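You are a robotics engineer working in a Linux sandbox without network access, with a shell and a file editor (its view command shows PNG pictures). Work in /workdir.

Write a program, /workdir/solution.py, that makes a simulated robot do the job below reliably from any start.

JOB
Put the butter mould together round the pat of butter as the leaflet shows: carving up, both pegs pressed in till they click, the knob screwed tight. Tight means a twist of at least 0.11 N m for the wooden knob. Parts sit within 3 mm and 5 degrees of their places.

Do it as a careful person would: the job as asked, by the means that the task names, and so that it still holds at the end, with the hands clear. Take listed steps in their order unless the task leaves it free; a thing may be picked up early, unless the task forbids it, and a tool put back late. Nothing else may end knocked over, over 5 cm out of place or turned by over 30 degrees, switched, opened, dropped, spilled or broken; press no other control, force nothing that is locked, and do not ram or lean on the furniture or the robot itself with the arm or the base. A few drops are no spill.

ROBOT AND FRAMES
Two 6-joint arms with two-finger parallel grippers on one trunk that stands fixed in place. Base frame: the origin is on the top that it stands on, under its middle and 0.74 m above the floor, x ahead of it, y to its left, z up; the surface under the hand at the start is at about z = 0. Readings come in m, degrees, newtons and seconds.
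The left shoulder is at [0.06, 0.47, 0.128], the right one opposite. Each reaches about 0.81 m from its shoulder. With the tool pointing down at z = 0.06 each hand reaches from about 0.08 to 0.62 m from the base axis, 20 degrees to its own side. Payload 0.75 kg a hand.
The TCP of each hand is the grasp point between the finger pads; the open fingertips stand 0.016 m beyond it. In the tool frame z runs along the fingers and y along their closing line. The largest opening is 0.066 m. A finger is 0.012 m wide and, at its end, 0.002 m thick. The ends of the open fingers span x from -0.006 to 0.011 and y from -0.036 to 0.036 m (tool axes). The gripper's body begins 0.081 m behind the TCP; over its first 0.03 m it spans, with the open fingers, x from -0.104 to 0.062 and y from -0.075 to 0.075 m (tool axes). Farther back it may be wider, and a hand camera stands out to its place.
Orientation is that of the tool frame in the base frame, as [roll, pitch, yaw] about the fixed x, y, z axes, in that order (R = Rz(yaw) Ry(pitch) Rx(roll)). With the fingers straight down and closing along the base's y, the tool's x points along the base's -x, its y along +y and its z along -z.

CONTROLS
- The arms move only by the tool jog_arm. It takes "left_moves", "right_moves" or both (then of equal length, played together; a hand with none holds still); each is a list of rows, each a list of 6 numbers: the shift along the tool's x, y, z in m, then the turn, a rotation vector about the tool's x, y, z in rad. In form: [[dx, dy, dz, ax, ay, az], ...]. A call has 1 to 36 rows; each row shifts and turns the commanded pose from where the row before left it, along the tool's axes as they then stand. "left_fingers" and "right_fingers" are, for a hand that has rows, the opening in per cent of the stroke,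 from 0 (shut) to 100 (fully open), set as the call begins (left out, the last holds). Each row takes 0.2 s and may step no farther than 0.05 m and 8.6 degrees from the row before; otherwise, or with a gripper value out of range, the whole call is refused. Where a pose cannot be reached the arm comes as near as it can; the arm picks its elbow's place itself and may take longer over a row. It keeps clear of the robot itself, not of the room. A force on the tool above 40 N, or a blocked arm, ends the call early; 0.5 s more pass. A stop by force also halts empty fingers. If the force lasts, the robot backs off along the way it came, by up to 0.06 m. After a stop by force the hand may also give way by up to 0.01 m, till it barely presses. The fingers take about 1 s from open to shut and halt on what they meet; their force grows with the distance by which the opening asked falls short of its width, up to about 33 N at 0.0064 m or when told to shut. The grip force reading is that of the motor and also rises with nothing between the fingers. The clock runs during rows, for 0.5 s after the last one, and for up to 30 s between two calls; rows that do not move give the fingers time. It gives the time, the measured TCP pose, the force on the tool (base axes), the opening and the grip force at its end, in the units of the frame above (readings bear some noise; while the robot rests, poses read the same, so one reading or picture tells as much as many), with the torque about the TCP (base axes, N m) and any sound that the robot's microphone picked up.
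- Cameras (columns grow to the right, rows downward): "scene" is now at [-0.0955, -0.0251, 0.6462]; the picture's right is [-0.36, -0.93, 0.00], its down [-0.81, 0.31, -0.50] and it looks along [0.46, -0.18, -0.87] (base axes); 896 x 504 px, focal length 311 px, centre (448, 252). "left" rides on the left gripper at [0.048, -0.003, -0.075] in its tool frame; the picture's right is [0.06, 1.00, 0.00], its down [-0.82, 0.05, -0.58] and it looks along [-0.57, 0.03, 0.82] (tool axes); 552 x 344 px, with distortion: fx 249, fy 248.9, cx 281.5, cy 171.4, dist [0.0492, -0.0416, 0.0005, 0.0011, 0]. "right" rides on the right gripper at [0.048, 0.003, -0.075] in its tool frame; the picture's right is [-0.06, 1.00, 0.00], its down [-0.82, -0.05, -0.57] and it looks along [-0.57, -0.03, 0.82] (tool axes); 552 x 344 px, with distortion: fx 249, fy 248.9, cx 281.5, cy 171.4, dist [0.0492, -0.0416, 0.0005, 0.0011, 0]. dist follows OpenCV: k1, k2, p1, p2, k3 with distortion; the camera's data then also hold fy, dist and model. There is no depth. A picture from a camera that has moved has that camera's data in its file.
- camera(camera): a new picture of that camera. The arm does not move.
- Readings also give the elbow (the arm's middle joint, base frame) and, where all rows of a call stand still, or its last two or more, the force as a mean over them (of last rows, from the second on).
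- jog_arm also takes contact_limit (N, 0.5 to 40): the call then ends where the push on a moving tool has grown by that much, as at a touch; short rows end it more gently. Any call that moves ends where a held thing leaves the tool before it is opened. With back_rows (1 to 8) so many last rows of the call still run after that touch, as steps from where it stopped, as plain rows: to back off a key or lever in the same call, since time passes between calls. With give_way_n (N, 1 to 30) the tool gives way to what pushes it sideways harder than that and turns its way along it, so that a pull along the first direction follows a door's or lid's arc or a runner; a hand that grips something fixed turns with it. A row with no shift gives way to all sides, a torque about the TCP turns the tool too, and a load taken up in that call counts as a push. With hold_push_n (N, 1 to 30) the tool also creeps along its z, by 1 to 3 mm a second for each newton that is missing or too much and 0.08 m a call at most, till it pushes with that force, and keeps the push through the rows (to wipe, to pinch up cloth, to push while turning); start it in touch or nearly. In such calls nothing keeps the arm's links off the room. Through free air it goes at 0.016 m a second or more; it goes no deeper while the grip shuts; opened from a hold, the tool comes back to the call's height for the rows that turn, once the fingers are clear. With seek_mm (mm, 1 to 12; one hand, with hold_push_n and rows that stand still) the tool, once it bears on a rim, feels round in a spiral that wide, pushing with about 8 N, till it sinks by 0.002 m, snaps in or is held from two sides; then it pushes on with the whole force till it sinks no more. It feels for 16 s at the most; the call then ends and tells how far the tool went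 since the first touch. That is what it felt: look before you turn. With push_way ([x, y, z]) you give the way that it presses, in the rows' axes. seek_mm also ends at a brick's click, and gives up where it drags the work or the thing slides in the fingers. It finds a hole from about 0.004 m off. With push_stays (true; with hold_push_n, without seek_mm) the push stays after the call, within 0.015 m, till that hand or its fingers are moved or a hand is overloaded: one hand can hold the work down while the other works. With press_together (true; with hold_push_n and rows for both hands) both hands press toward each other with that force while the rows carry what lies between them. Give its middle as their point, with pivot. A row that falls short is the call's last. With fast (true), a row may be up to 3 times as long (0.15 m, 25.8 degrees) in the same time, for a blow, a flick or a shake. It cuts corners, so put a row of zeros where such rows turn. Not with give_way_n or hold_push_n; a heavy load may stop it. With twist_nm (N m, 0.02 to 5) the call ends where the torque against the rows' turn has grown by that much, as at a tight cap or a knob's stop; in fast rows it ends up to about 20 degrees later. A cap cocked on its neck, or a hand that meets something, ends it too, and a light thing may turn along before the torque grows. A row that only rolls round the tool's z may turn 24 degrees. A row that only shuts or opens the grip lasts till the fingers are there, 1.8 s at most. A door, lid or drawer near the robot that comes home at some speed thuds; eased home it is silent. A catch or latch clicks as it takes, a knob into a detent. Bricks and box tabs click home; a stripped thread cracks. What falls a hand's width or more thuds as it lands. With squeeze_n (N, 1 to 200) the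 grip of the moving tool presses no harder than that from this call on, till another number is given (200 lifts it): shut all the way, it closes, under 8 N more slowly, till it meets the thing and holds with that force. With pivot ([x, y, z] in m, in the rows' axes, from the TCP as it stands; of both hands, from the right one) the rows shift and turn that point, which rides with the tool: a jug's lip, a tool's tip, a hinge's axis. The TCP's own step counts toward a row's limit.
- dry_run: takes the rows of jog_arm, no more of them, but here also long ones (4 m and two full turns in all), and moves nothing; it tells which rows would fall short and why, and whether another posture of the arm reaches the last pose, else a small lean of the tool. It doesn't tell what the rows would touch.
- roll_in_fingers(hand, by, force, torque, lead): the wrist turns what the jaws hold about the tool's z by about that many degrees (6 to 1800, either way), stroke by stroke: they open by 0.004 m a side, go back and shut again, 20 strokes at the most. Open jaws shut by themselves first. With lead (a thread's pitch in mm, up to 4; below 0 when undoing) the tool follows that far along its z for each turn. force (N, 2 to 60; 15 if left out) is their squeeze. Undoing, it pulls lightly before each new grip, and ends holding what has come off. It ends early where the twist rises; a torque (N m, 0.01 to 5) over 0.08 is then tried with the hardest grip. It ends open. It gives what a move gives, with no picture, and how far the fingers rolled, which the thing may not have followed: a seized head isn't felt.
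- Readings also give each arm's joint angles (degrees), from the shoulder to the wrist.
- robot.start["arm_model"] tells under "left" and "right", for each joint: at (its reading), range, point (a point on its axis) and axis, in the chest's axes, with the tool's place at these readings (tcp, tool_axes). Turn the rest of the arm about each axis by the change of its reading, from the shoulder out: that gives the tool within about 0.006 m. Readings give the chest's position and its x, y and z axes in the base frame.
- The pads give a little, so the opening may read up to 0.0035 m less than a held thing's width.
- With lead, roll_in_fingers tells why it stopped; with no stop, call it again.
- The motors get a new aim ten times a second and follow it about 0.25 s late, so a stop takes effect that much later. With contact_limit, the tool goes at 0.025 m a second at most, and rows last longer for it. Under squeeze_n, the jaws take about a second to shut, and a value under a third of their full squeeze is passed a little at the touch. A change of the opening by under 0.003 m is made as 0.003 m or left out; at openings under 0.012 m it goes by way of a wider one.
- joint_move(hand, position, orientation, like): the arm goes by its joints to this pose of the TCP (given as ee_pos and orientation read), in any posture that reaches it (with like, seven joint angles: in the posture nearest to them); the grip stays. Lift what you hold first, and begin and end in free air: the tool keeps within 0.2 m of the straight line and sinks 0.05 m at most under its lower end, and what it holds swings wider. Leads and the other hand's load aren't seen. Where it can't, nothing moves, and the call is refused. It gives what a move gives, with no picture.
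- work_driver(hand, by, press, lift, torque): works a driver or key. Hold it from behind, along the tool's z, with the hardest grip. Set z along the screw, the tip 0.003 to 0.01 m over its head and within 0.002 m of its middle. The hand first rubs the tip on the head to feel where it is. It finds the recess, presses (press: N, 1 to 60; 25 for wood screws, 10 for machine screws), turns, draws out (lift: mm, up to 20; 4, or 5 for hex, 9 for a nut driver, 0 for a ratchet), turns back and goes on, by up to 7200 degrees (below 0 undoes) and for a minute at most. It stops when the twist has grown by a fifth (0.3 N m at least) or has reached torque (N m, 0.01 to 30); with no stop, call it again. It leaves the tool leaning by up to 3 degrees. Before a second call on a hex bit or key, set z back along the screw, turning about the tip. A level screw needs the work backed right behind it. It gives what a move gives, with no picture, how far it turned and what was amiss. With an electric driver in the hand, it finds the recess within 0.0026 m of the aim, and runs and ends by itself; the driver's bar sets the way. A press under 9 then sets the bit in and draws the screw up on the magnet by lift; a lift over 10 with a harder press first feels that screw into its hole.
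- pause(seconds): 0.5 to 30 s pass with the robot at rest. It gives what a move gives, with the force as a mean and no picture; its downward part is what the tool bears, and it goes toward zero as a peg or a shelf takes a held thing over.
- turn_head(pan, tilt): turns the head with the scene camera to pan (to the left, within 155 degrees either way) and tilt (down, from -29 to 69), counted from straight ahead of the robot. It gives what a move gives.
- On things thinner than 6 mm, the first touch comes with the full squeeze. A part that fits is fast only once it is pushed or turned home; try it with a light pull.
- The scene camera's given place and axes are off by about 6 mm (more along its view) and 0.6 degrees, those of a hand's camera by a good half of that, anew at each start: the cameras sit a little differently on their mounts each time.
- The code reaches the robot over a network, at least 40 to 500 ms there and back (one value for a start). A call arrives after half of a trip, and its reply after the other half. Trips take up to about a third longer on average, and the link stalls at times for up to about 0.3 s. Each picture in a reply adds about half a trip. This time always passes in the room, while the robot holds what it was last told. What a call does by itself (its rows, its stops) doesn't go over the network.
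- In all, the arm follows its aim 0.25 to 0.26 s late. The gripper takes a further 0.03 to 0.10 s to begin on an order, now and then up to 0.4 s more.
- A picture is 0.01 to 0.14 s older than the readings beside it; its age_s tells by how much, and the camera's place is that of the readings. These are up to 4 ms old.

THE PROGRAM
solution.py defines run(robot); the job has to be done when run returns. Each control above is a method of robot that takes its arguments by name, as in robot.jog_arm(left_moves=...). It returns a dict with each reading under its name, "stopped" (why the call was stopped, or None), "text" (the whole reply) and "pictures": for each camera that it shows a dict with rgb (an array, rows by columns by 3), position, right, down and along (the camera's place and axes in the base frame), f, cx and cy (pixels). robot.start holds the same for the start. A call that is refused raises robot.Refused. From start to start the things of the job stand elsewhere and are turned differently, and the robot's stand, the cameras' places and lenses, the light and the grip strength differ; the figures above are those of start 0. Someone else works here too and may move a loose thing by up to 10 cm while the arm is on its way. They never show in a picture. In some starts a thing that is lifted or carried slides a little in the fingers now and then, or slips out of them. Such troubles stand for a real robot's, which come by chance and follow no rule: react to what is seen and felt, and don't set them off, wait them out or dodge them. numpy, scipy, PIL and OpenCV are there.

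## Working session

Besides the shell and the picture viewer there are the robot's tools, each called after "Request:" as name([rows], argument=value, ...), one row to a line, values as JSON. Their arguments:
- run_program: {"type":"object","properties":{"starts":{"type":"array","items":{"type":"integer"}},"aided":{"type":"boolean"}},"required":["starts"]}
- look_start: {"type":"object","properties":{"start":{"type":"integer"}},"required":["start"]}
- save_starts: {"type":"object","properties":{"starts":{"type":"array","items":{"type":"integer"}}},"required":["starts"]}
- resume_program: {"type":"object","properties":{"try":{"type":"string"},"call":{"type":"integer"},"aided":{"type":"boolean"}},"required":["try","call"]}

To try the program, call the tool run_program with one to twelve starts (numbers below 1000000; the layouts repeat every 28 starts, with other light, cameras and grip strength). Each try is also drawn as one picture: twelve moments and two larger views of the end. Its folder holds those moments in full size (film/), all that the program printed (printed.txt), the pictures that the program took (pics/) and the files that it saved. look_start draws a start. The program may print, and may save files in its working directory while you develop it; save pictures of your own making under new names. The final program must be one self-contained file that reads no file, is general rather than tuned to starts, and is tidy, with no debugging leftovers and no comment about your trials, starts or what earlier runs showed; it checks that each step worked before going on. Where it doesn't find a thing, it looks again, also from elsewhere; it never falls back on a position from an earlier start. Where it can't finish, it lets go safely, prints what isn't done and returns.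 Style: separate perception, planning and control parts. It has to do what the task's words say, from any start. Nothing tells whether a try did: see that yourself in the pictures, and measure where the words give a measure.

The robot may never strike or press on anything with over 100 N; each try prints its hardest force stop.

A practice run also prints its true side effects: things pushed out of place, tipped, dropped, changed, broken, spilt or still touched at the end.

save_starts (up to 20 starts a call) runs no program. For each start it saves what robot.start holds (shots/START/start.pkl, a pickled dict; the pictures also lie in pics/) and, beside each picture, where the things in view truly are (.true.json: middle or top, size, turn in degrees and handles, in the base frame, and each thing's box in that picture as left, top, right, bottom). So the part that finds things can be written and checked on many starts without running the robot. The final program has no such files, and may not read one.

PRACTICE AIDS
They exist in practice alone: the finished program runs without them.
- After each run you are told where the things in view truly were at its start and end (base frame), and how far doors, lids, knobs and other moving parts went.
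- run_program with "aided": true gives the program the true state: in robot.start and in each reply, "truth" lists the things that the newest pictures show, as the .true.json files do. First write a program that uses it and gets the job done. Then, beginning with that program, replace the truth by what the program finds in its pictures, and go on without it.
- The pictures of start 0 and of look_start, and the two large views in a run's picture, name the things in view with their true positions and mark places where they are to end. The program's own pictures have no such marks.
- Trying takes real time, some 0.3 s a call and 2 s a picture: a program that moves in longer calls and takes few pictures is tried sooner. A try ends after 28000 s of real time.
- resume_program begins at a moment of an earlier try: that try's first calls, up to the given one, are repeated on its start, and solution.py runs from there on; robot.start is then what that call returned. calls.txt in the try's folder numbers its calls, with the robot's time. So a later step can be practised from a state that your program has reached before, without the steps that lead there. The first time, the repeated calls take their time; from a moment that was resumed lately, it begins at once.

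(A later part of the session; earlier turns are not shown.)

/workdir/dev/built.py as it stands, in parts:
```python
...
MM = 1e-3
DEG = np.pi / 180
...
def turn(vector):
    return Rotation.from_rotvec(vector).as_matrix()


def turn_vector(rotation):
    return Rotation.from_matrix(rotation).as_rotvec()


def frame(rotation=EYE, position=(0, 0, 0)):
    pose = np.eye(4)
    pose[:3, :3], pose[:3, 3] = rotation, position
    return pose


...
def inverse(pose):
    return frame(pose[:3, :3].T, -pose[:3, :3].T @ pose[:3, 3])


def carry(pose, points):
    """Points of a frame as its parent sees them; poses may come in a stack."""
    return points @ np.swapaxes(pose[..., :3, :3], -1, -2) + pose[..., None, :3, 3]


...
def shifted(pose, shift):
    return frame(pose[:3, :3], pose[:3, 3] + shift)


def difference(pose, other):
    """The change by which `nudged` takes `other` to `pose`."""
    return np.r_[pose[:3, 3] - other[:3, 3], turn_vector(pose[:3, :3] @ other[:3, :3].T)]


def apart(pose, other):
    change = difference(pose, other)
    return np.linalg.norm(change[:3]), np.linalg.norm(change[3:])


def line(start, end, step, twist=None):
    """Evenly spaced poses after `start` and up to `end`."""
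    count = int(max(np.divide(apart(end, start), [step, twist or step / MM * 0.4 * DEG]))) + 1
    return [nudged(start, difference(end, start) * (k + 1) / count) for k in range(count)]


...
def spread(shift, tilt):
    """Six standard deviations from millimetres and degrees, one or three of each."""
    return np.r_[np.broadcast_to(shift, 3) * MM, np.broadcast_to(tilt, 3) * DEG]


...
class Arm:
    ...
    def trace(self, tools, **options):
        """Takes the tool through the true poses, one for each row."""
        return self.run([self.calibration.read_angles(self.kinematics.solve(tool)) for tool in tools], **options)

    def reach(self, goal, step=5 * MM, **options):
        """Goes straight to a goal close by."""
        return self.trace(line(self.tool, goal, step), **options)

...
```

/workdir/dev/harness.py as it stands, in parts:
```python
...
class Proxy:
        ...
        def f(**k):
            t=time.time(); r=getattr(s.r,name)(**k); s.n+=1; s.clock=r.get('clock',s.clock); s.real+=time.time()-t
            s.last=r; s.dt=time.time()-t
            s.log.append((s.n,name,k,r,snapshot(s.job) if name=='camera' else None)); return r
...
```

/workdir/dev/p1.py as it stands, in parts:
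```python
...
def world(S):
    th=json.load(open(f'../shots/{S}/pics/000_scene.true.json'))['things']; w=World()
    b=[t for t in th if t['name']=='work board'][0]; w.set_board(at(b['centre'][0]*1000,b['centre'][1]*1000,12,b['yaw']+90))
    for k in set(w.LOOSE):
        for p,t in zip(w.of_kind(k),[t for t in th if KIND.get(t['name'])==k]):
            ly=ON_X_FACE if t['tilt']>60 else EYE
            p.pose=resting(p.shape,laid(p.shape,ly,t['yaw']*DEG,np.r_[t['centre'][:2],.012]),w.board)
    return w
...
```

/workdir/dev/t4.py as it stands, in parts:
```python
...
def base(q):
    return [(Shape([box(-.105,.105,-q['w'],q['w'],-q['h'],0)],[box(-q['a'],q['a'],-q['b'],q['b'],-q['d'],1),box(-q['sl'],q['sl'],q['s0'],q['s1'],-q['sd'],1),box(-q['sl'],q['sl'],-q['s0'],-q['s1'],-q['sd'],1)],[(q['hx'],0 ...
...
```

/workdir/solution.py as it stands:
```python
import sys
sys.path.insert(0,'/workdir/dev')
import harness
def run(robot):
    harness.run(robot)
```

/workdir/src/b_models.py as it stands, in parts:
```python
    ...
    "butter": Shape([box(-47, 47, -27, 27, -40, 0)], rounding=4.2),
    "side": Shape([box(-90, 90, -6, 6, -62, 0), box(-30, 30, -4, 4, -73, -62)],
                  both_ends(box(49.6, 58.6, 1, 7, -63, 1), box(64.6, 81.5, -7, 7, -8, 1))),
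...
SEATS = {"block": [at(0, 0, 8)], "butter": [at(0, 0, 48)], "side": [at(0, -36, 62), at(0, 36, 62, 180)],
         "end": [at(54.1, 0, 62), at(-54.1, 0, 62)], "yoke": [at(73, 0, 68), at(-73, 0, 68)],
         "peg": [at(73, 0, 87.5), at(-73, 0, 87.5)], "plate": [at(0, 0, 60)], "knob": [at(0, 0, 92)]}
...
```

```bash
cd /workdir; cat src/e_planning.py
```

```text
# ======================================================================
# Planning
# ======================================================================

FULL_OPENING = 0.066
FINGER_END = np.array([4, 0, 16.5]) * MM

# Ways to grip: a point on the surface, the way in, the closing line, the width, how deep the
# fingertips go, the shifts along the edge that may be tried, and the largest lean.
GRIPS = {
    "block": [((0, 0, 0), -Z, Y, 59, 7.5, (0, 12, -12), 50)],
    "butter": [((0, 0, 0), -Z, Y, 54, 21, (0, 8, -8), 60)],
    "side": [((0, 0, 0), -Z, Y, 12, 11, (0, 15, -15, 35, -35), 60)],
    "end": [((0, 0, 0), -Z, X, 8, 11, (0, 10, -10, 22, -22), 60)],
    "yoke": [((0, 0, 0), -Z, X, 16, 11, (0, 14, -14, 30, -30), 60),
             ((8, 0, -7), -X, Z, 14, 12, (0, 14, -14, 28, -28), 40),
             ((-8, 0, -7), X, Z, 14, 12, (0, 14, -14, 28, -28), 40)],
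    "peg": [((0, 0, 0), -Z, Y, 18, 15, (0,), 50)],
    "plate": [((0, 0, 0), -Z, Y, 58, 6.5, (0, 12, -12), 50)],
    "knob": [((0, 0, 0), -Z, Y, 32, 15, (0,), 0)],
}

# How far above its seat a part is clear of the mould, and how far it must rise to leave its rack.
ENTRY = {"block": 4, "butter": 0, "side": 11, "end": 62, "yoke": 20, "peg": 77, "plate": 13, "knob": 8}
RACK_DEPTH = {"side": 11, "end": 16, "peg": 35}
HOVER = 14 * MM

# How far a hand's camera looks aside from the fingers' line to see just past their tips.
SIGHT = 21 * DEG


class Grasp:
    """The tool's pose in a part's frame, and the part's width between the fingers."""

    def __init__(self, tool, width, cost=0.0):
        self.tool, self.width, self.cost = tool, width, cost
        self.opening = min(FULL_OPENING, width + 14 * MM)
        self.release = min(FULL_OPENING, width + 5 * MM)


@functools.lru_cache(None)
def grasps_of(kind):
    found = []
    for point, way, closing, width, depth, shifts, most in GRIPS[kind]:
        for shift, lean, side in itertools.product(shifts, span(most, 10) * DEG, (1, -1)):
            z = turn(closing * lean) @ way
            rotation = np.array([np.cross(side * closing, z), side * closing, z]).T
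            deep = depth - 3 * abs(np.sin(lean))
            tip = point + np.cross(closing, way) * shift + way * deep + (z - way * np.cos(lean)) * min(5, deep / 2)
            middle = X * FINGER_END[0] if kind == "knob" else 0
            tool = frame(rotation, tip * MM - rotation @ (FINGER_END - middle))
            found.append(Grasp(tool, width * MM, (lean / (35 * DEG)) ** 2 + (shift / 14) ** 2))
    return sorted(found, key=lambda grasp: grasp.cost)


def clearance(points, room, things, far=0.03):
    """The least room that the points have to spare, from the table and from the things."""
    least = min(far, (points[:, 2] - room).min())
    for shape, pose in things:
        local = (points - pose[:3, 3]) @ pose[:3, :3]
        near = ((local > shape.bounds[0] - far) & (local < shape.bounds[1] + far)).all(1)
        if near.any():
            least = min(least, (box_distance(local[near], shape.boxes) - room[near]).min())
    return least


def hand_clearance(tool, opening, things):
    _, points, room = hand_model(round(opening, 3))
    return clearance(carry(tool, points), room, things)


def hand_at(tool, opening):
    return hand_model(round(opening, 3))[0], tool


def arm_at(arm, tool, opening):
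    """The hand and the forearm as things that are in the way."""
    elbow, wrist, _ = arm.kinematics.chain(arm.kinematics.solve(tool))
    along = unit(elbow - wrist)
    across = unit(np.cross(along, Z))
    return [hand_at(tool, opening), (FOREARM, frame(np.array([along, across, np.cross(along, across)]).T, wrist))]


def strain(arm, tool):
    """A cost for the arm's posture at this pose: high when stretched or twisted, infinite out of reach."""
    q = arm.calibration.read_angles(arm.kinematics.solve(tool))
    if not (arm.kinematics.within_limits(q) and arm.kinematics.solve(tool)[2] > Kinematics.LOW[2]):
        return np.inf
    elbow, forearm, wrist, roll = q[2:] / DEG
    return (max(0, 60 - elbow) / 25) ** 2 + (forearm / 70) ** 2 + (max(0, 35 - wrist) / 15) ** 2 + (roll / 200) ** 2


def crowding(room):
    return np.inf if room < 0.5 * MM else (2 * MM / room) ** 1.5


def aimed(arm, target, tilt, lean, spin, distance):
    """A tool pose whose camera looks at the target past the fingertips; angles from the arm's own line."""
    toward = target - arm.kinematics.shoulder
    rotation = (turn(Z * np.arctan2(toward[1], toward[0])) @ turn(-Y * tilt * DEG) @ turn(X * lean * DEG)
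                @ np.diag([-1.0, 1, -1]) @ turn(Z * spin * DEG))
    return looking(arm, rotation, target, distance)


def looking(arm, rotation, target, distance):
    sight = arm.calibration.mount[:3, 3] + distance * turn(-Y * SIGHT) @ Z
    return frame(rotation, target - rotation @ sight)


def spiral(pose, radius):
    """Poses that feel round the given one, out to the radius and back, twisting a little."""
    count = int(12 + 7 * radius / MM)
    steps = np.arange(1, count + 1)
    reach = radius * np.minimum(steps / (count - 9), (count - steps) / 3).clip(0, 1)
    return [nudged(pose, r * np.array([np.cos(0.9 * k), np.sin(0.9 * k), 0, 0, 0, 5 * np.sin(1.4 * k)]))
            for k, r in zip(steps, reach)]


class Planner:
    """Chooses arms, grasps and paths."""

    def __init__(self, world, arms):
        self.world, self.arms = world, arms

    def other(self, arm):
        return self.arms[arm is self.arms[0]]

    def obstacles(self, *but):
        return self.world.things(*but) + [STANDS]

    # ---- paths

    def load(self, arm, opening=None):
        """Points of the hand and of what it holds, in the tool's frame, with the room they need."""
        _, points, room = hand_model(round(arm.opening if opening is None else opening, 3))
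        if arm.part is None:
            return points, room
        held = carry(arm.grip, arm.part.shape.skin)
        return np.r_[points, held], np.r_[room, np.zeros(len(held))]

    def raised(self, arm, q, height, points):
        """Postures from q upward till all the points are above the height."""
        path = [q]
        while len(path) < 30:
            tool = arm.kinematics.forward(path[-1])
            if carry(tool, points)[:, 2].min() >= height:
                break
            step = arm.kinematics.solve(shifted(tool, Z * 0.015))
            if step[2] < min(path[-1][2], 45 * DEG) or step[4] > 115 * DEG:
                step = path[-1] - np.eye(6)[1] * 0.015 / np.linalg.norm(tool[:3, 3] - arm.kinematics.shoulder)
            path.append(step)
        return path

    def path(self, arm, goal):
        """Postures that take the arm and what it holds through free air to the goal."""
        points, room = self.load(arm)
        other = self.other(arm)
        things = self.obstacles() + arm_at(other, other.tool, other.opening)
        start, end = arm.kinematics.solve(arm.tool), arm.kinematics.solve(goal)

        def spare(q):
            return clearance(carry(arm.kinematics.forward(q), points), room, things)

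        ends = [(arm.kinematics.forward(q), spare(q)) for q in (start, end)]
        best = (-np.inf, None)
        for height in (0, 0.09, 0.12, 0.15, 0.19, 0.24, 0.3):
            up, down = self.raised(arm, start, height, points), self.raised(arm, end, height, points)
            count = int(np.abs(down[-1] - up[-1]) @ [0.6, 0.6, 0.5, 0.25, 0.25, 0.12] / 0.015) + 1
            path = up + list(np.linspace(up[-1], down[-1], count + 1)[1:-1]) + down[::-1]
            worst = np.inf
            for q in path:
                tool = arm.kinematics.forward(q)
                needed = min([0.02] + [room_there - MM + 0.25 * apart(tool, pose)[0] for pose, room_there in ends])
                worst = min(worst, spare(q) - needed)
                if worst < max(best[0], -0.012):
                    break
            else:
                best = (worst, path)
                if worst >= 0:
                    break
        if best[1] is None:
            raise Trouble(f"the {arm.name} arm has no free path")
        return best[1]

    def view(self, arm, target, like=None, distance=0.2):
        """A pose from which the arm's camera sees the target, turned as `like` if that can be."""
        poses = [aimed(arm, target, tilt, 0, spin, distance) for tilt in (0, 15, 30, 45)
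                 for spin in range(-150, 151, 50)]
        if like is not None:
            poses.append(looking(arm, like[:3, :3], target, distance))
        things = self.obstacles()
        costs = [0.3 * strain(arm, pose) + (0 if like is None else 2 * apart(pose, like)[1]) for pose in poses]
        for k in np.argsort(costs):
            if np.isfinite(costs[k]) and hand_clearance(poses[k], FULL_OPENING, things) > 0.015:
                return poses[k]
        if distance > 0.3:
            raise Trouble(f"the {arm.name} arm cannot look there")
        return self.view(arm, target, like, distance + 0.04)

    def watch(self, holder, tool):
        """A pose from which the free arm's camera best measures the held part, with the tool there, on the base."""
        arm, base, shape = self.other(holder), self.world.base, holder.part.shape
        pose = tool @ holder.grip
        feet = carry(pose, box_points(shape.bounds, 1)[::2])
        target = 0.7 * carry(pose, shape.bounds.mean(0)[None])[0] + 0.3 * base.pose[:3, 3]
        holding = [thing for lift in (0.03, 0, -ENTRY[holder.part.kind] * MM)
                   for thing in arm_at(holder, shifted(tool, Z * lift), holder.opening)] + [(shape, pose)]
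        obstacles, camera, options = self.obstacles(), copy.copy(arm.picture), []
        toward = target - arm.kinematics.shoulder
        for swing, slant, spin in itertools.product(span(60, 30), (35, 50, 65), span(180, 60)[1:]):
            rotation = (turn(Z * (np.arctan2(toward[1], toward[0]) + swing * DEG)) @ turn(-Y * slant * DEG)
                        @ np.diag([-1.0, 1, -1]) @ turn(Z * spin * DEG) @ turn(Y * SIGHT))
            for distance in (0.17, 0.2, 0.24, 0.29):
                view = looking(arm, rotation, target, distance)
                cost = strain(arm, view)
                if (cost < 6 and hand_clearance(view, FULL_OPENING, holding) > 0.025
                        and hand_clearance(view, FULL_OPENING, obstacles) > 0.015):
                    options.append((cost, view))
                    break
        best, hidden = (np.inf, None), self.world.things(base) + [hand_at(tool, holder.opening)]
        for cost, view in sorted(options, key=lambda option: option[0])[:40]:
            camera.pose = view @ arm.calibration.mount
            unsure = np.hypot(doubt(camera, shape, pose, feet, hidden),
                              doubt(camera, base.shape, base.pose, feet, hidden + [(shape, pose)]))
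            best = min(best, (unsure * (1 + cost / 20), view), key=lambda option: option[0])
        print("  watch", len(options), best[0] / MM)
        if best[1] is None:
            raise Trouble(f"the {arm.name} arm cannot watch")
        return best[1]

    # ---- grasps

    @staticmethod
    def lift_of(part):
        return RACK_DEPTH[part.kind] * MM + 0.008 if part.racked else 0.012

    def pick(self, arm, part, grasp):
        """The cost of taking the part so, and the tool's pose for it."""
        things, options = self.obstacles(), []
        for alike in ALIKE[part.kind] if part.shape.profile is not None else ROUND[:1]:
            tool = part.pose @ alike @ grasp.tool
            cost = strain(arm, tool) + 0.3 * strain(arm, shifted(tool, Z * self.lift_of(part)))
            if tool[2, 2] < -0.4 and np.isfinite(cost):
                options.append((cost, tool))
        best = (np.inf, None)
        for cost, tool in sorted(options, key=lambda option: option[0]):
            if cost < best[0]:
                poses = [shifted(tool, -tool[:3, 2] * back) for back in (0, 0.015, 0.035)]
                cost += crowding(min(hand_clearance(pose, grasp.opening, things) for pose in poses))
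                best = min(best, (cost, tool), key=lambda option: option[0])
        return best

    def put(self, arm, part, grasp, seat):
        """The cost of seating the part with this grasp, and the part's pose in the base's frame then."""
        options = []
        for alike in ALIKE[part.kind]:
            tool = self.world.base.pose @ seat @ alike @ grasp.tool
            cost = strain(arm, tool) + 0.5 * strain(arm, shifted(tool, Z * (ENTRY[part.kind] * MM + HOVER)))
            if tool[2, 2] < -0.55 and np.isfinite(cost):
                options.append((cost, tool, seat @ alike))
        best, things = (np.inf, None), self.obstacles(part)
        for cost, tool, place in sorted(options, key=lambda option: option[0]):
            if cost < best[0]:
                tool = shifted(tool, Z * 0.01 * (part.kind == "plate"))
                cost += crowding(hand_clearance(tool, grasp.release, things) + MM)
                best = min(best, (cost, place), key=lambda option: option[0])
        return best

    def meeting(self, giver, given, taker, taken):
        """Where a part can pass from one grasp to the other: its cost and the part's pose, or None."""
        way_a, way_b = given.tool[:3, 2], taken.tool[:3, 2]
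        if not -0.45 < way_a @ way_b < 0.6:
            return None
        holding = [hand_at(given.tool, given.opening)]
        _, points, room = hand_model(round(taken.opening, 3))
        if clearance(carry(taken.tool, points), room, holding) < 0.009:
            return None
        across, down = unit(way_b - way_a), unit(way_a + way_b)
        local = np.array([np.cross(across, -down), across, -down]).T
        facing = turn(Z * np.pi * (taker.name == "left"))
        middle = (given.tool[:3, 3] + taken.tool[:3, 3]) / 2
        best = (np.inf, None)
        for x, tip, swing in itertools.product((0.2, 0.28), (0, 20, -20), (0, 20)):
            rotation = turn(-Y * swing * DEG) @ turn(X * tip * DEG) @ facing @ local.T
            pose = frame(rotation, np.array([x, 0, 0.24]) - rotation @ middle)
            cost = strain(giver, pose @ given.tool) + strain(taker, pose @ taken.tool)
            best = min(best, (cost, pose), key=lambda option: option[0])
        return best if best[0] < 8 else None

    def route(self, part, seat):
        """The cheapest way of the part into the seat: its cost and the (arm, grasp) pairs that hold it in turn."""
        grasps = grasps_of(part.kind)
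        if part.holder is None:
            starts = [(self.pick(arm, part, g)[0] + 0.3 * g.cost, arm, g) for arm in self.arms for g in grasps]
        else:
            starts = [(0, part.holder, part.holder.grasp())]
        starts = sorted([s for s in starts if np.isfinite(s[0])], key=lambda s: s[0])
        best = min([(cost + g.cost + self.put(arm, part, g, seat)[0], [(arm, g)]) for cost, arm, g in starts]
                   + [(np.inf, None)], key=lambda option: option[0])
        if best[0] < 14 or part.kind not in ("side", "end", "yoke"):
            return best
        ends = [(self.put(arm, part, g, seat)[0] + g.cost, arm, g) for arm in self.arms for g in grasps]
        ends = sorted([e for e in ends if np.isfinite(e[0])], key=lambda e: e[0])
        pairs = sorted(itertools.product(starts, ends[:40]), key=lambda pair: pair[0][0] + pair[1][0])
        for (cost_a, giver, given), (cost_b, taker, taken) in pairs:
            if cost_a + cost_b + 10 > best[0]:
                break
            if giver is not taker and self.meeting(giver, given, taker, taken):
                return cost_a + cost_b + 10, [(giver, given), (taker, taken)]
        for (cost_a, arm, first), (cost_b, same, last) in pairs[:60]:
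            helper = self.other(arm)
            for middle in grasps if arm is same and cost_a + cost_b + 20 < best[0] else ():
                if self.meeting(arm, first, helper, middle) and self.meeting(helper, middle, arm, last):
                    return cost_a + cost_b + 20, [(arm, first), (helper, middle), (arm, last)]
        return best
```

```bash
cd /workdir; cat src/f_arm.py src/g_job.py; cat dev/harness.py dev/exp.py dev/peck.py dev/load.py dev/show.py dev/build.py
```

```text
# ======================================================================
# Control
# ======================================================================

STILL = [0.0] * 6


class Arm:
    """Moves one arm. Poses given to it are true ones; `read` and `command` are as the motors count."""

    # How far each joint sags and how far its friction holds it back: by itself, and for a metre of lever.
    SAG = np.array([[0, -0.33, 0.55, 0, -0.1, 0], [0, 2.67, 0, 2.5, 2, 0]]) * DEG
    DRAG = np.array([[0.18, 0, 0.35, 0.17, 0.18, 0.17], [0, 1.6, 0, 0, 0, 0]]) * DEG

    def __init__(self, robot, name):
        self.robot, self.name = robot, name
        self.kinematics = Kinematics([0.06, 0.47 if name == "left" else -0.47, 0.128])
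        self.calibration = Calibration(name, self.kinematics)
        self.part = self.grip = self.width = self.picture = None
        self.trim = np.zeros(6)
        self.note(robot.start)
        self.command = self.read

    def note(self, reply):
        rotation = Rotation.from_euler("xyz", reply[self.name + "_orientation"], degrees=True).as_matrix()
        self.read = frame(rotation, reply[self.name + "_ee_pos"])
        self.opening = reply[self.name + "_opening"]
        self.force = np.array(reply[self.name + "_wrist_force"])
        return reply

    @property
    def tool(self):
        return self.kinematics.forward(self.calibration.true_angles(self.read))

    def as_read(self, tool):
        return self.kinematics.forward(self.calibration.read_angles(self.kinematics.solve(tool)))

    def grasp(self):
        return Grasp(inverse(self.grip), self.width)

    def look(self):
        picture = Picture(self.robot.camera(camera=self.name)["pictures"][self.name])
        self.read = picture.pose @ inverse(self.calibration.read_mount)
        picture.pose = self.tool @ self.calibration.mount
        picture.mask_fingers(self.tool, self.opening)
        self.picture = picture if self.opening > FULL_OPENING - 2 * MM else self.picture
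        return picture

    def jog(self, poses, opening=None, **options):
        """Commands the poses, one for each row."""
        if opening is not None:
            options[self.name + "_fingers"] = float(np.clip(100 * opening / FULL_OPENING, 0, 100))
        poses = [pose for a, b in zip([self.command] + poses, poses) for pose in line(a, b, 0.048, 8.4 * DEG)]
        for first in range(0, len(poses), 36):
            chain = [self.command] + poses[first:first + 36]
            steps = [inverse(a) @ b for a, b in zip(chain, chain[1:])]
            options[self.name + "_moves"] = [np.r_[s[:3, 3], turn_vector(s[:3, :3])].tolist() for s in steps]
            reply = self.note(self.robot.jog_arm(**options))
            self.command = chain[-1]
            if reply["stopped"]:
                self.command = self.read
                break
        return reply

    def wait(self, seconds):
        return self.note(self.robot.pause(seconds=seconds))

    def anchor(self):
        """Commands the present pose outright, so that the command is known again."""
        self.command = self.led(self.kinematics.solve(self.read), 0)
        orientation = Rotation.from_matrix(self.command[:3, :3]).as_euler("xyz", degrees=True)
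        return self.note(self.robot.joint_move(hand=self.name, position=self.command[:3, 3].tolist(),
                                               orientation=orientation.tolist()))

    def led(self, q, way):
        """The command that brings the joints to q against their weight and friction, as they turn this way."""
        levers = self.kinematics.levers(q)
        lead = way * (self.DRAG[0] + self.DRAG[1] * np.abs(levers)) - self.SAG[0] - self.SAG[1] * levers
        return self.kinematics.forward(q + lead + self.trim)

    def run(self, postures, **options):
        """Goes through the postures, given as the motors count them, one for each row."""
        postures = np.array([self.kinematics.solve(self.read), *postures])
        ways = np.tanh(np.diff(postures, axis=0) / (0.04 * DEG))
        poses = [self.led(q, way) for q, way in zip(postures[1:], ways)]
        return self.jog(poses + [poses[-1], self.led(postures[-1], 0)], **options)

    def follow(self, postures, speed=1.0, **options):
        """Goes through the true postures, gently at both ends."""
        postures = np.array([self.calibration.read_angles(q) for q in postures])
        poses = [self.kinematics.forward(q) for q in postures]
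        efforts = [max(np.divide(apart(a, b), [0.035, 6.5 * DEG])) + 1e-6 for a, b in zip(poses, poses[1:])]
        along = np.cumsum([0] + efforts) / speed
        marks = [0]
        while marks[-1] < along[-1]:
            marks.append(marks[-1] + min(1, 0.2 + 0.7 * marks[-1], 0.15 + 0.45 * (along[-1] - marks[-1])))
        marks = np.array(marks[1:]) * along[-1] / marks[-1]
        reply = self.run(np.array([np.interp(marks, along, angles) for angles in postures.T]).T, **options)
        if reply["stopped"]:
            raise Trouble(f"the {self.name} arm was stopped on its way: {reply['stopped']}")

    def trace(self, tools, **options):
        """Takes the tool through the true poses, one for each row."""
        return self.run([self.calibration.read_angles(self.kinematics.solve(tool)) for tool in tools], **options)

    def reach(self, goal, step=5 * MM, **options):
        """Goes straight to a goal close by."""
        return self.trace(line(self.tool, goal, step), **options)

    def settle(self, goal, within=spread([0.8, 0.8, 1.2], 0.3), tries=4):
        """Goes to the goal, and again till the tool rests there."""
        for _ in range(tries):
            self.reach(goal)
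            miss = difference(goal, self.tool)
            print("   settle", miss / spread(1, 1))
            if np.all(np.abs(miss) < within):
                return True
            self.trim += 0.4 * (self.kinematics.solve(goal) - self.kinematics.solve(self.tool))
        return False

    def fingers(self, opening, **options):
        return self.jog([self.command], opening, **options)


class Job:
    """Takes the steps of the leaflet in turn."""

    # Tilt, lean and spin of the hand for the views that calibrate an arm.
    CALIBRATION_VIEWS = [(15, 0, 0), (35, -20, 50), (5, 20, 110), (30, 22, -50), (10, -22, -110), (45, 0, 0),
                         (0, 0, 50), (25, 0, -25)]

    def __init__(self, robot):
        self.robot, self.world = robot, World()
        self.arms = [Arm(robot, "left"), Arm(robot, "right")]
        self.planner = Planner(self.world, self.arms)

    def go(self, arm, goal, **options):
        arm.follow(self.planner.path(arm, goal), **options)

    def park(self, arm):
        goal = frame(np.diag([-1.0, 1, -1]), [0.3, arm.kinematics.shoulder[1], 0.27])
        if apart(arm.tool, goal)[0] < 0.03:
            return
        if self.world.board is None:
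            arm.follow(np.linspace(arm.kinematics.solve(arm.tool), arm.kinematics.solve(goal), 10))
        else:
            self.go(arm, goal)

    def survey(self):
        for arm in self.arms:
            self.park(arm)
        self.robot.turn_head(pan=0, tilt=58)
        picture = Picture(self.robot.camera(camera="scene")["pictures"]["scene"])
        survey, world = Survey(picture), self.world
        seen = survey.board().pose
        world.set_board(seen)
        picture.pose = world.board @ inverse(seen) @ picture.pose
        for part in world.parts:
            if part.pose is None:
                part.pose = survey.find(part.kind, world.board, world.things()).pose

    def calibrate(self):
        world, calibrations = self.world, [arm.calibration for arm in self.arms]
        surveyed = world.base.pose = levelled(world.base.pose, BOARD_TOP + 20 * MM)
        for arm in self.arms:
            arm.calibration.fit_mount([(self.robot.start["pictures"][arm.name], self.robot.start[arm.name + "_opening"])])
            for tilt, lean, spin in self.CALIBRATION_VIEWS:
                goal = aimed(arm, world.base.pose[:3, 3], tilt, lean, spin, 0.26)
                if strain(arm, goal) > 6 or len(arm.calibration.views) >= 6:
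                    continue
                self.go(arm, goal)
                picture = arm.look()
                grid = pose_grid(world.base.pose, [span(0.048, 0.004)] * 2 + [span(0.012, 0.012)], Z * span(9 * DEG, 3 * DEG)[:, None])
                fit = best_fit(picture, world.base.shape, grid, spread(20, 5), world.things(world.base), blur=3, tries=5)
                if fit.quality > 0.5:
                    arm.calibration.views.append((arm.read, inverse(picture.pose) @ fit.pose))
                    world.base.pose = fit_joints(calibrations, surveyed)
            self.park(arm)

    def spot(self, picture, part, reach, guesses=None):
        """Fits a part that lies within `reach` of where it was last seen."""
        fits, step = [], max(1.5 * MM, reach / 8)
        twist = [0] if part.shape.profile is not None else span(reach / MM * 0.5 * DEG, step / MM * DEG)
        for guess in guesses or [part.pose]:
            grid = pose_grid(guess, [span(reach, step)] * 2 + [[0]], np.outer(twist, Z))
            fits.append(best_fit(picture, part.shape, grid, spread([8, 8, 3], [1.5, 1.5, 6]),
                                 self.world.things(part), blur=step / MM))
        fit = max(fits, key=lambda f: f.quality)
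        print("  spot", part.kind, round(fit.quality, 2), fit.count, difference(fit.pose, part.pose) / spread(1, 1))
        return fit

    def in_hand(self, arm, picture):
        """Fits the held part anew."""
        tool = arm.tool
        fit = fit_edges(picture, arm.part.shape, tool @ arm.grip, spread([3, 0.7, 3], [1, 4, 1]), axes=tool[:3, :3])
        grip = inverse(tool) @ fit.pose
        print("  held", round(fit.quality, 2), fit.count, difference(grip, arm.grip) / spread(1, 1))
        arm.grip = grip
        return fit

    def fetch(self, part, seat):
        planner = self.planner
        (arm, grasp), = planner.route(part, seat)[1]
        self.park(planner.other(arm))
        tool = planner.pick(arm, part, grasp)[1]
        self.go(arm, planner.view(arm, part.pose[:3, 3], tool), opening=grasp.opening)
        guesses = None if part.racked else rests_near(part.shape, part.pose, self.world.board)
        part.pose = self.spot(arm.look(), part, 0.016, guesses).pose
        tool = planner.pick(arm, part, grasp)[1]
        self.go(arm, shifted(tool, -0.035 * tool[:3, 2]))
        for back in (0.012, 0.0):
            part.pose = self.spot(arm.look(), part, 0.006).pose
            tool = planner.pick(arm, part, grasp)[1]
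            goal = shifted(tool, -back * tool[:3, 2])
            arm.settle(goal)
        part.pose = self.spot(arm.look(), part, 0.003).pose
        arm.grip = inverse(arm.tool) @ part.pose
        print("  grip", difference(inverse(arm.grip), inverse(tool) @ tool @ inverse(part.pose) @ tool) / spread(1, 1))
        reply = arm.fingers(0, squeeze_n=4.5 if part.kind == "butter" else 200)
        print("  shut", arm.opening, reply[arm.name + "_grasp_force"])
        arm.part, arm.width, part.holder = part, grasp.width, arm
        arm.reach(shifted(arm.tool, Z * (planner.lift_of(part) + 0.01)))
        part.racked = False
        self.in_hand(arm, arm.look())
        return arm

    def see_base(self, picture, arm):
        base = self.world.base
        others = self.world.things(base) + ([(arm.part.shape, arm.tool @ arm.grip)] if arm.part else [])
        grid = pose_grid(base.pose, [span(0.008, 0.002)] * 2 + [[0]], np.outer(span(2 * DEG, DEG), Z))
        fit = best_fit(picture, base.shape, grid, spread([5, 5, 2], [0.5, 0.5, 2]), others, blur=2)
        print("  base", round(fit.quality, 2), fit.count, difference(fit.pose, base.pose) / spread(1, 1))
        self.world.move_base(levelled(fit.pose, base.pose[2, 3]))
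        return fit.pose

    def hover(self, arm, seat):
        part = arm.part
        place = self.planner.put(arm, part, arm.grasp(), seat)[1]
        entering = shifted(self.world.base.pose @ place @ inverse(arm.grip), Z * ENTRY[part.kind] * MM)
        self.go(arm, shifted(entering, Z * (HOVER + 0.01)))
        self.go(self.planner.other(arm), self.planner.watch(arm, entering), opening=FULL_OPENING)
        self.sight_seat(arm, place, "first", 12 * MM)
        return place

    def sight_seat(self, arm, place, tag="", slack=2 * MM):
        """The tool's pose that would seat the held part, and how far off it is, in the base's axes."""
        world, base, part, tool = self.world, self.world.base, arm.part, arm.tool
        picture = self.planner.other(arm).look()
        hand = [hand_at(tool, arm.opening)]
        grid = pose_grid(base.pose, [span(0.008, 0.002)] * 2 + [[0]], np.outer(span(2 * DEG, DEG), Z))
        fit = best_fit(picture, base.shape, grid, spread([5, 5, 3], [1, 1, 2]),
                       world.things(base) + hand + [(part.shape, tool @ arm.grip)], blur=2)
        print("  base", round(fit.quality, 2), fit.count, difference(fit.pose, base.pose) / spread(1, 1))
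        world.move_base(levelled(fit.pose, base.pose[2, 3]))
        picture.pose = base.pose @ inverse(fit.pose) @ picture.pose
        fit = fit_held(picture, part.shape, tool, arm.grip, slack, world.things() + hand)
        grip = inverse(tool) @ fit.pose
        print("  held", round(fit.quality, 2), fit.count, difference(grip, arm.grip) / spread(1, 1))
        arm.grip = grip
        off = difference(inverse(base.pose) @ fit.pose, place)
        print(" off", tag, off / spread(1, 1), arm.force)
        return base.pose @ place @ inverse(arm.grip), off

    def insert(self, arm, place):
        entry = ENTRY[arm.part.kind] * MM
        for attempt in range(6):
            goal, off = self.sight_seat(arm, place, "above")
            if off[2] > entry + 9 * MM:
                arm.reach(shifted(goal, Z * (entry + 5 * MM)))
                goal, off = self.sight_seat(arm, place, "close")
            arm.settle(shifted(goal, Z * (entry + 3 * MM)), spread([1, 1, 2], 0.4), 3)
            pressed = shifted(goal, Z * (entry - 7 * MM))
            arm.reach(pressed, 1.5 * MM)
            for radius in (1.3 * MM, 2.6 * MM, None):
                height = arm.tool[2, 3] - goal[2, 3]
                print("   height", round((height - entry) / MM, 1), difference(arm.tool, goal) / spread(1, 1))
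                if height < max(entry - 3 * MM, 0.8 * MM) or radius is None:
                    break
                arm.trace(spiral(pressed, radius))
            if radius is not None or height < max(entry - 3 * MM, 0.8 * MM):
                goal[:2, 3] = arm.tool[:2, 3]
                arm.reach(shifted(goal, -Z * 6 * MM), 3 * MM)
                goal, off = self.sight_seat(arm, place, "in")
                if off[2] < 1.2 * MM:
                    return
            arm.reach(shifted(arm.tool, Z * (goal[2, 3] + entry + 6 * MM - arm.tool[2, 3])), 3 * MM)
        raise Trouble("no way in")

    def let_go(self, arm, seat):
        part = arm.part
        arm.trace([arm.tool])
        part.pose = arm.tool @ arm.grip
        arm.fingers(arm.grasp().release)
        part.holder, part.seat, arm.part = None, seat, None
        arm.reach(shifted(arm.tool, Z * 0.03))
import pickle,time,os,traceback,importlib,numpy as np
np.set_printoptions(precision=2,suppress=True,linewidth=200)
import built
class Proxy:
    """Counts and logs the calls."""
    def __init__(s,robot,n=0): s.r=robot; s.n=n; s.start=robot.start; s.log=[]; s.Refused=robot.Refused; s.clock=robot.start.get('clock',0); s.job=None; s.real=0
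    def __getattr__(s,name):
        if name.startswith('__'): raise AttributeError(name)
        def f(**k):
            t=time.time(); r=getattr(s.r,name)(**k); s.n+=1; s.clock=r.get('clock',s.clock); s.real+=time.time()-t
            s.last=r; s.dt=time.time()-t
            s.log.append((s.n,name,k,r,snapshot(s.job) if name=='camera' else None)); return r
        return f
class P(pickle.Pickler):
    def persistent_id(s,o):
        if isinstance(o,Proxy): return 'robot'
        if isinstance(o,built.Shape):
            for k,v in built.SHAPES.items():
                if v is o: return k
class U(pickle.Unpickler):
    robot=None
    def persistent_load(s,k): return s.robot if k=='robot' else built.SHAPES[k]
def snapshot(job):
    import io; b=io.BytesIO(); P(b).dump(job); return b.getvalue()
def restore(data,robot=None):
    import io; u=U(io.BytesIO(data)); u.robot=robot; return u.load()
def save(job,name):
    pickle.dump((job.robot.n,snapshot(job)),open(f'ck_{name}.pkl','wb')); print(f'[ck {name} call {job.robot.n} t={job.robot.clock:.0f} real {time.time()-T0:.0f} robot {job.robot.real:.0f}]')
def run(robot):
    global T0; T0=time.time()
    import exp
    p=Proxy(robot)
    if exp.RESUME:
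        p.n,data=pickle.load(open(f'/workdir/runs/{exp.RESUME[0]}/ck_{exp.RESUME[1]}.pkl','rb')); job=restore(data,p)
    else: job=built.Job(p)
    p.job=job
    try: exp.main(job)
    except BaseException: traceback.print_exc(file=__import__('sys').stdout)
    finally:
        save(job,'end'); pickle.dump((robot.start,p.log),open('log.pkl','wb'))
from built import *
import built,harness,time,pickle
from harness import save
from peck import *
RESUME=('021_start28','side2held')
def main(job):
    a=job.arms[1]; place=min(SEATS['side'],key=lambda s:apart(job.world.base.pose@s,a.tool@a.grip)[0])
    pecks(job,a,place,30,1.3)
from built import *
import io,contextlib
S=spread(1,1)
def quiet(f,*a):
    with contextlib.redirect_stdout(io.StringIO()): return f(*a)
def pecks(job,a,place,n,rad,tilt=(0,0,0),push=6):
    rng=np.random.default_rng(2); entry=ENTRY[a.part.kind]*MM; R=job.world.base.pose[:3,:3]; foot=np.array([0,0,a.part.shape.bounds[0,2],1]); out=[]
    goal,off=quiet(job.sight_seat,a,place); a.reach(shifted(goal,Z*(entry+3*MM)))
    for k in range(n):
        if k%3==0: goal,off=quiet(job.sight_seat,a,place)
        f0=(goal@a.grip@foot)[:3]; g=frame(position=f0)@frame(turn(R@np.array(tilt)*DEG))@frame(position=-f0)@goal
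        g=shifted(g,R@np.r_[rng.uniform(-rad,rad,2),0]*MM)
        a.reach(shifted(g,Z*(entry+3*MM)),3*MM); up=R.T@((a.tool@a.grip@foot)[:3]-f0)*1000
        a.reach(shifted(g,Z*(entry-push*MM)),2*MM); e=R.T@((a.tool@a.grip@foot)[:3]-f0)*1000
        print(f'{k} aim {R.T@((g@a.grip@foot)[:3]-f0)[:3]*1000} up {up[:2]} down {e[:2]} h {e[2]-entry*1000:.1f} yaw {difference(a.tool,goal)[5]/DEG:.2f}', 'IN' if e[2]-entry*1000<-2.5 else '')
        a.reach(shifted(a.tool,Z*(entry+2*MM-e[2]*MM)),3*MM)
import glob as _g, pickle, sys, time, os
for _f in sorted(_g.glob('/workdir/src/[a-z]_*.py')): exec(compile(open(_f).read(),_f,'exec'))
np.set_printoptions(precision=2,suppress=True,linewidth=190)
KIND={'butter mould base':'base','carved print block':'block','butter pat':'butter','grooved side board':'side','end board':'end','clamp yoke':'yoke','press plate':'plate','locking peg':'peg','wooden knob':'knob','work board':'board'}
def overlay(p,items,sc=2,crop=None,gamma=1):
    im=cv2.resize((255*(p.rgb/255.)**gamma).astype(np.uint8),None,fx=sc,fy=sc,interpolation=cv2.INTER_CUBIC)
    for k,(sh,T) in enumerate(items):
        P,D=edges_in_sight(p,sh,T,[it for j,it in enumerate(items) if j!=k])
        for u in (p.pixels(carry(T,P))+.5)*sc-.5: cv2.circle(im,(int(round(u[0])),int(round(u[1]))),1 if sc>2 else 0,(0,255,255),-1)
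    return im if crop is None else im[int(crop[1]*sc):int(crop[3]*sc),int(crop[0]*sc):int(crop[2]*sc)]
def sheet(ims,fn='/tmp/a.png',cols=2,rot=False):
    h=max(i.shape[0] for i in ims);w=max(i.shape[1] for i in ims); W=np.zeros((h*((len(ims)+cols-1)//cols),w*cols,3),np.uint8)
    for k,i in enumerate(ims): W[k//cols*h:k//cols*h+i.shape[0],k%cols*w:k%cols*w+i.shape[1]]=i[::-1,::-1] if rot else i
    cv2.imwrite(fn,W[...,::-1])
def scatter(x,y,c=None,size=(300,240),title=''):
    im=np.full((size[1],size[0],3),255,np.uint8); x=np.asarray(x,float); y=np.asarray(y,float)
    fx=lambda v:int(30+(v-x.min())/(np.ptp(x)+1e-9)*(size[0]-40)); fy=lambda v:int(size[1]-20-(v-y.min())/(np.ptp(y)+1e-9)*(size[1]-35))
    cv2.line(im,(fx(0),0),(fx(0),size[1]),(200,200,200)); cv2.line(im,(0,fy(0)),(size[0],fy(0)),(200,200,200))
    pal=[(0,0,0),(255,0,0),(0,0,255),(0,160,0),(255,160,0),(200,0,200)]
    for k in range(len(x)): cv2.circle(im,(fx(x[k]),fy(y[k])),2,pal[int(c[k])%6] if c is not None else pal[0],-1)
    for t,p in ((f'{y.max():.2f} {title}',(0,12)),(f'{y.min():.2f}',(0,size[1]-18)),(f'{x.min():.2f}',(25,size[1]-4)),(f'{x.max():.2f}',(size[0]-45,size[1]-4))): cv2.putText(im,t,p,0,0.4,(0,0,0))
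    return im
def jac(k,q):
    T=k.forward(q); return np.array([difference(k.forward(q+1e-6*e),T)/1e-6 for e in np.eye(6)]).T
def shots(run):
    import harness
    st,L=pickle.load(open(sorted(_g.glob(f'/workdir/runs/{run}*'))[0]+'/log.pkl','rb')); out={}
    for n,name,kw,r,snap in L:
        if name!='camera': continue
        job=harness.restore(snap); cam=kw['camera']; p=Picture(r['pictures'][cam]); a=None
        if cam!='scene':
            a=job.arms[cam=='right']; a.read=p.pose@inverse(a.calibration.read_mount); p.pose=a.tool@a.calibration.mount; p.mask_fingers(a.tool,a.opening)
        out[n]=(p,a,job)
    return out
S=spread(1,1)
# usage: show.py RUN idx... : overlays of the world model (as at the NEXT snapshot) on the run's pictures
import sys; sys.path.insert(0,'/workdir/dev')
exec(open('/workdir/dev/load.py').read()); import harness,built
run=sorted(_g.glob(f'/workdir/runs/{sys.argv[1]}*'))[0]; st,L=pickle.load(open(run+'/log.pkl','rb')); C=[l for l in L if l[1]=='camera']
print([l[0] for l in C]); ims=[]
for k in map(int,sys.argv[2:]):
    n,_,kw,r,snap=C[k]; name=kw['camera']; job=harness.restore(snap); p=Picture(r['pictures'][name]); items=job.world.things()
    if name!='scene':
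        a=job.arms[name=='right']; a.read=p.pose@inverse(a.calibration.read_mount); p.pose=a.tool@a.calibration.mount; p.mask_fingers(a.tool,a.opening)
        if a.part: items.append((a.part.shape,a.tool@a.grip))
    im=overlay(p,[(s,T) for s,T in items if hasattr(s,'outline')],float(os.environ.get('SC',1.4)),gamma=.8) if not os.environ.get('RAW') else cv2.resize((255*(p.rgb/255.)**.8).astype(np.uint8),None,fx=float(os.environ.get('SC',1.4)),fy=float(os.environ.get('SC',1.4)),interpolation=cv2.INTER_CUBIC)
    if name!='scene': im[cv2.resize(cv2.morphologyEx(p.clear,cv2.MORPH_GRADIENT,np.ones((2,2))),im.shape[1::-1],interpolation=0)>0]=(255,0,255)
    cv2.putText(im,str(n),(5,20),0,.7,(255,0,0),2); ims.append(im)
sheet(ims,cols=min(2,len(ims)))
import glob,sys
src=''.join(open(f).read() for f in sorted(glob.glob('/workdir/src/[a-z]_*.py')))
open('/workdir/dev/built.py','w').write(src)
if len(sys.argv)>1 and sys.argv[1]=='final': open('/workdir/solution.py','w').write(src)
else: open('/workdir/solution.py','w').write("import sys\nsys.path.insert(0,'/workdir/dev')\nimport harness\ndef run(robot):\n    harness.run(robot)\n")
compile(src,'built','exec')
```

```bash
cd /workdir; ls runs/022_start28 runs/022_start28/pics | head -40; cat runs/022_start28/printed.txt | head -60; ls shots 2>/dev/null | head -50; nproc; free -g
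```

```text
runs/022_start28:
calls.txt
ck_end.pkl
film
film.png
log.pkl
pics
printed.txt
solution.py

runs/022_start28/pics:
126_left.json
126_left.png
127_left.json
127_left.png
129_left.json
129_left.png
141_left.json
141_left.png
152_left.json
152_left.png
163_left.json
163_left.png
174_left.json
174_left.png
185_left.json
185_left.png
196_left.json
196_left.png
207_left.json
207_left.png
218_left.json
218_left.png
229_left.json
229_left.png
0 aim [-0.62 -0.52  0.  ] up [-1.   -0.37] down [-1.24  0.89] h -8.3 yaw -0.03 IN
1 aim [ 0.82 -1.06  0.  ] up [ 0.02 -0.47] down [ 2.24 -1.78] h -0.4 yaw 0.12 
2 aim [0.26 0.59 0.  ] up [-0.49  0.26] down [ 0.71 -0.69] h -1.2 yaw 0.21 
3 aim [-0.81 -1.16  0.  ] up [-0.36 -1.4 ] down [ 0.62 -1.57] h -0.7 yaw 0.03 
4 aim [-0.59  0.41  0.  ] up [0.   0.79] down [-0.44  0.86] h -7.0 yaw 0.10 IN
5 aim [ 0.16 -0.91  0.  ] up [-0.12  0.22] down [ 1.72 -0.76] h -0.7 yaw 0.24 
6 aim [-0.18  0.44  0.  ] up [0.3  1.52] down [-0.8   0.33] h -5.0 yaw 0.06 IN
7 aim [-0.2   0.35  0.  ] up [-1.42 -0.05] down [-0.48  0.26] h -8.3 yaw 0.14 IN
8 aim [1.22 0.48 0.  ] up [-0.08  0.54] down [ 0.71 -0.55] h -1.2 yaw 0.17 
9 aim [-0.28 -0.81  0.  ] up [0.03 0.22] down [ 0.85 -0.23] h -1.3 yaw 0.02 
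10 aim [-0.4   0.03  0.  ] up [ 0.45 -0.36] down [-0.2   0.58] h -7.4 yaw -0.00 IN
11 aim [1.02 0.72 0.  ] up [0.17 0.54] down [ 0.87 -0.23] h -1.0 yaw -0.07 
12 aim [-0.47  1.1   0.  ] up [0.67 2.27] down [-0.41  1.21] h -7.2 yaw -0.05 IN
13 aim [-0.08  0.5   0.  ] up [-0.5   2.55] down [0.12 1.33] h -1.3 yaw 0.18 
14 aim [-1.02 -1.03  0.  ] up [-1.47  0.59] down [0.29 0.11] h -1.9 yaw 0.07 
15 aim [-0.78  1.    0.  ] up [-1.17  2.68] down [-0.98  2.24] h -7.3 yaw 0.06 IN
16 aim [0.47 0.91 0.  ] up [0.3  2.75] down [0.07 1.74] h -1.4 yaw 0.19 
17 aim [ 0.38 -0.24  0.  ] up [0.   2.83] down [0.95 1.29] h -1.5 yaw 0.27 
18 aim [0.04 0.24 0.  ] up [0.41 2.81] down [2.75 0.99] h -0.8 yaw 0.32 
19 aim [ 0.94 -0.16  0.  ] up [1.03 2.36] down [3.84 0.94] h -0.8 yaw 0.23 
20 aim [1.02 0.3  0.  ] up [1.9 2.2] down [2.95 1.14] h -1.1 yaw 0.33 
21 aim [ 0.86 -0.01  0.  ] up [2.15 2.36] down [4.37 0.91] h -0.8 yaw 0.36 
22 aim [ 0.5  -0.42  0.  ] up [0.57 0.96] down [ 2.71 -0.21] h -0.8 yaw 0.15 
23 aim [ 0.06 -0.74  0.  ] up [0.81 1.17] down [ 2.62 -0.21] h -1.0 yaw 0.14 
24 aim [-1.04 -1.2   0.  ] up [0.54 0.53] down [ 1.8 -0.5] h -0.8 yaw -0.05 
25 aim [ 0.53 -0.11  0.  ] up [0.11 0.79] down [ 2.5  -0.17] h -1.0 yaw -0.04 
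26 aim [1.03 0.87 0.  ] up [0.59 3.05] down [3.33 1.41] h -0.5 yaw 0.15 
27 aim [-0.3   1.23  0.  ] up [2.16 1.9 ] down [2.93 1.03] h -1.0 yaw 0.10 
28 aim [0.24 0.69 0.  ] up [0.61 2.06] down [3.23 0.44] h -1.3 yaw 0.11 
29 aim [-0.24 -0.79  0.  ] up [1.22 0.21] down [ 2.21 -0.42] h -1.1 yaw -0.08 
[ck end call 199 t=412 real 94 robot 91]
0
1
10
11
12
13
14
15
16
17
18
19
2
20
21
22
23
24
25
26
27
3
4
5
6
7
8
9
2
               total        used        free      shared  buff/cache   available
Mem:               3           0           3           0           0           3
Swap:              0           0           0
```

View /workdir/start0/pics/000_scene.png

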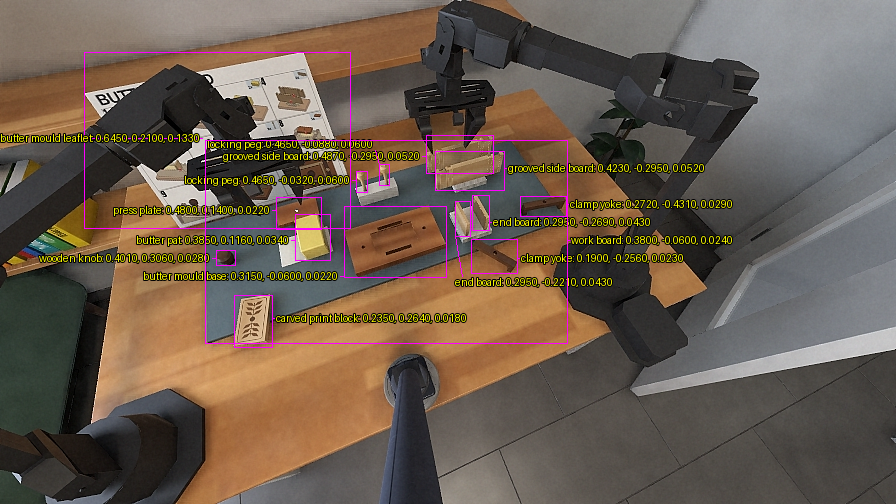

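```bash
cd /workdir; sed -i 's/box(-30, 30, -4, 4, -73, -62)/box(-30, 30, -4, 4, -72, -62)/' src/b_models.py; sed -i 's/"side": 11, "end": 62/"side": 10, "end": 62/' src/e_planning.py
cat > dev/peck.py <<'E'
from built import *
import io,contextlib
S=spread(1,1)
def quiet(f,*a):
    with contextlib.redirect_stdout(io.StringIO()): return f(*a)
class Mouth:
    def __init__(s,height,corner,tilt,inset): s.height,s.corner,s.tilt,s.inset=height*MM,np.array(corner)*MM,np.array(tilt)*DEG,np.array(inset)*MM
    def pose(s,signs,depth,lean,inset,extra=(0,0)):
        sx,sy=signs; corner=s.corner*[sx,sy,1]
        R=turn(np.array([-sy*s.tilt[0],sx*s.tilt[1],0])*lean)
        return frame(R,corner+np.r_[-inset*s.inset*signs+np.array(extra)*MM,s.height-depth*MM])@frame(position=-corner)
def corner_test(job,a,place,m,signs,extras,way,verbose=False):
    def tool(*p,extra=(0,0)): return job.world.base.pose@place@m.pose(signs,*p,extra)@inverse(a.grip)
    def where():
        T=inverse(job.world.base.pose@place)@a.tool@a.grip; c=m.corner*[*signs,1]
        return np.r_[(carry(T,c[None])[0]-c-Z*m.height)*1000,turn_vector(T[:3,:3])/DEG]
    res=[]
    for e in extras:
        a.reach(tool(-6,1,1,extra=e),3*MM); quiet(job.sight_seat,a,place,'',4*MM)
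        quiet(a.settle,tool(-4,1,1,extra=e),spread([1,1,1.5],.5),2); w0=where(); ws=[]
        prev=tool(-4,1,1,extra=e)
        for p in way:
            nxt=tool(*p,extra=e); a.trace(line(prev,nxt,1.5*MM,1.5*DEG)); prev=nxt; ws.append(where())
        b0=job.world.base.pose; g0=a.grip; quiet(job.sight_seat,a,place,'',4*MM); w=where()
        print(e,'up',w0[:3],'|',*[x[:3] for x in ws],'| seen',w,'base',(difference(job.world.base.pose,b0)/S)[[0,1,5]],'IN' if w[2]<-4 else 'miss')
        if verbose: print('    grip',difference(a.grip,g0)/S)
        a.reach(shifted(a.tool,Z*(5*MM-w[2]*MM)),3*MM)
E
cat > dev/exp.py <<'E'
from built import *
import built,harness,time,pickle
from harness import save
from peck import *
RESUME=('021_start28','side2held')
def main(job):
    a=job.arms[1]; place=min(SEATS['side'],key=lambda s:apart(job.world.base.pose@s,a.tool@a.grip)[0])
    m=Mouth(10,(30,4,-72),(10,3),(3,3))
    corner_test(job,a,place,m,(1,-1),[(0,0),(1.5,0),(-1.5,0),(0,1.5),(0,-1.5),(1.5,1.5),(-1.5,-1.5),(1.5,-1.5),(-1.5,1.5),(0,0)],[(3,1,1),(5.5,1,-1),(9,.3,-.7),(12,0,0)],True)
E
python dev/build.py
```

```text
(no output)
```

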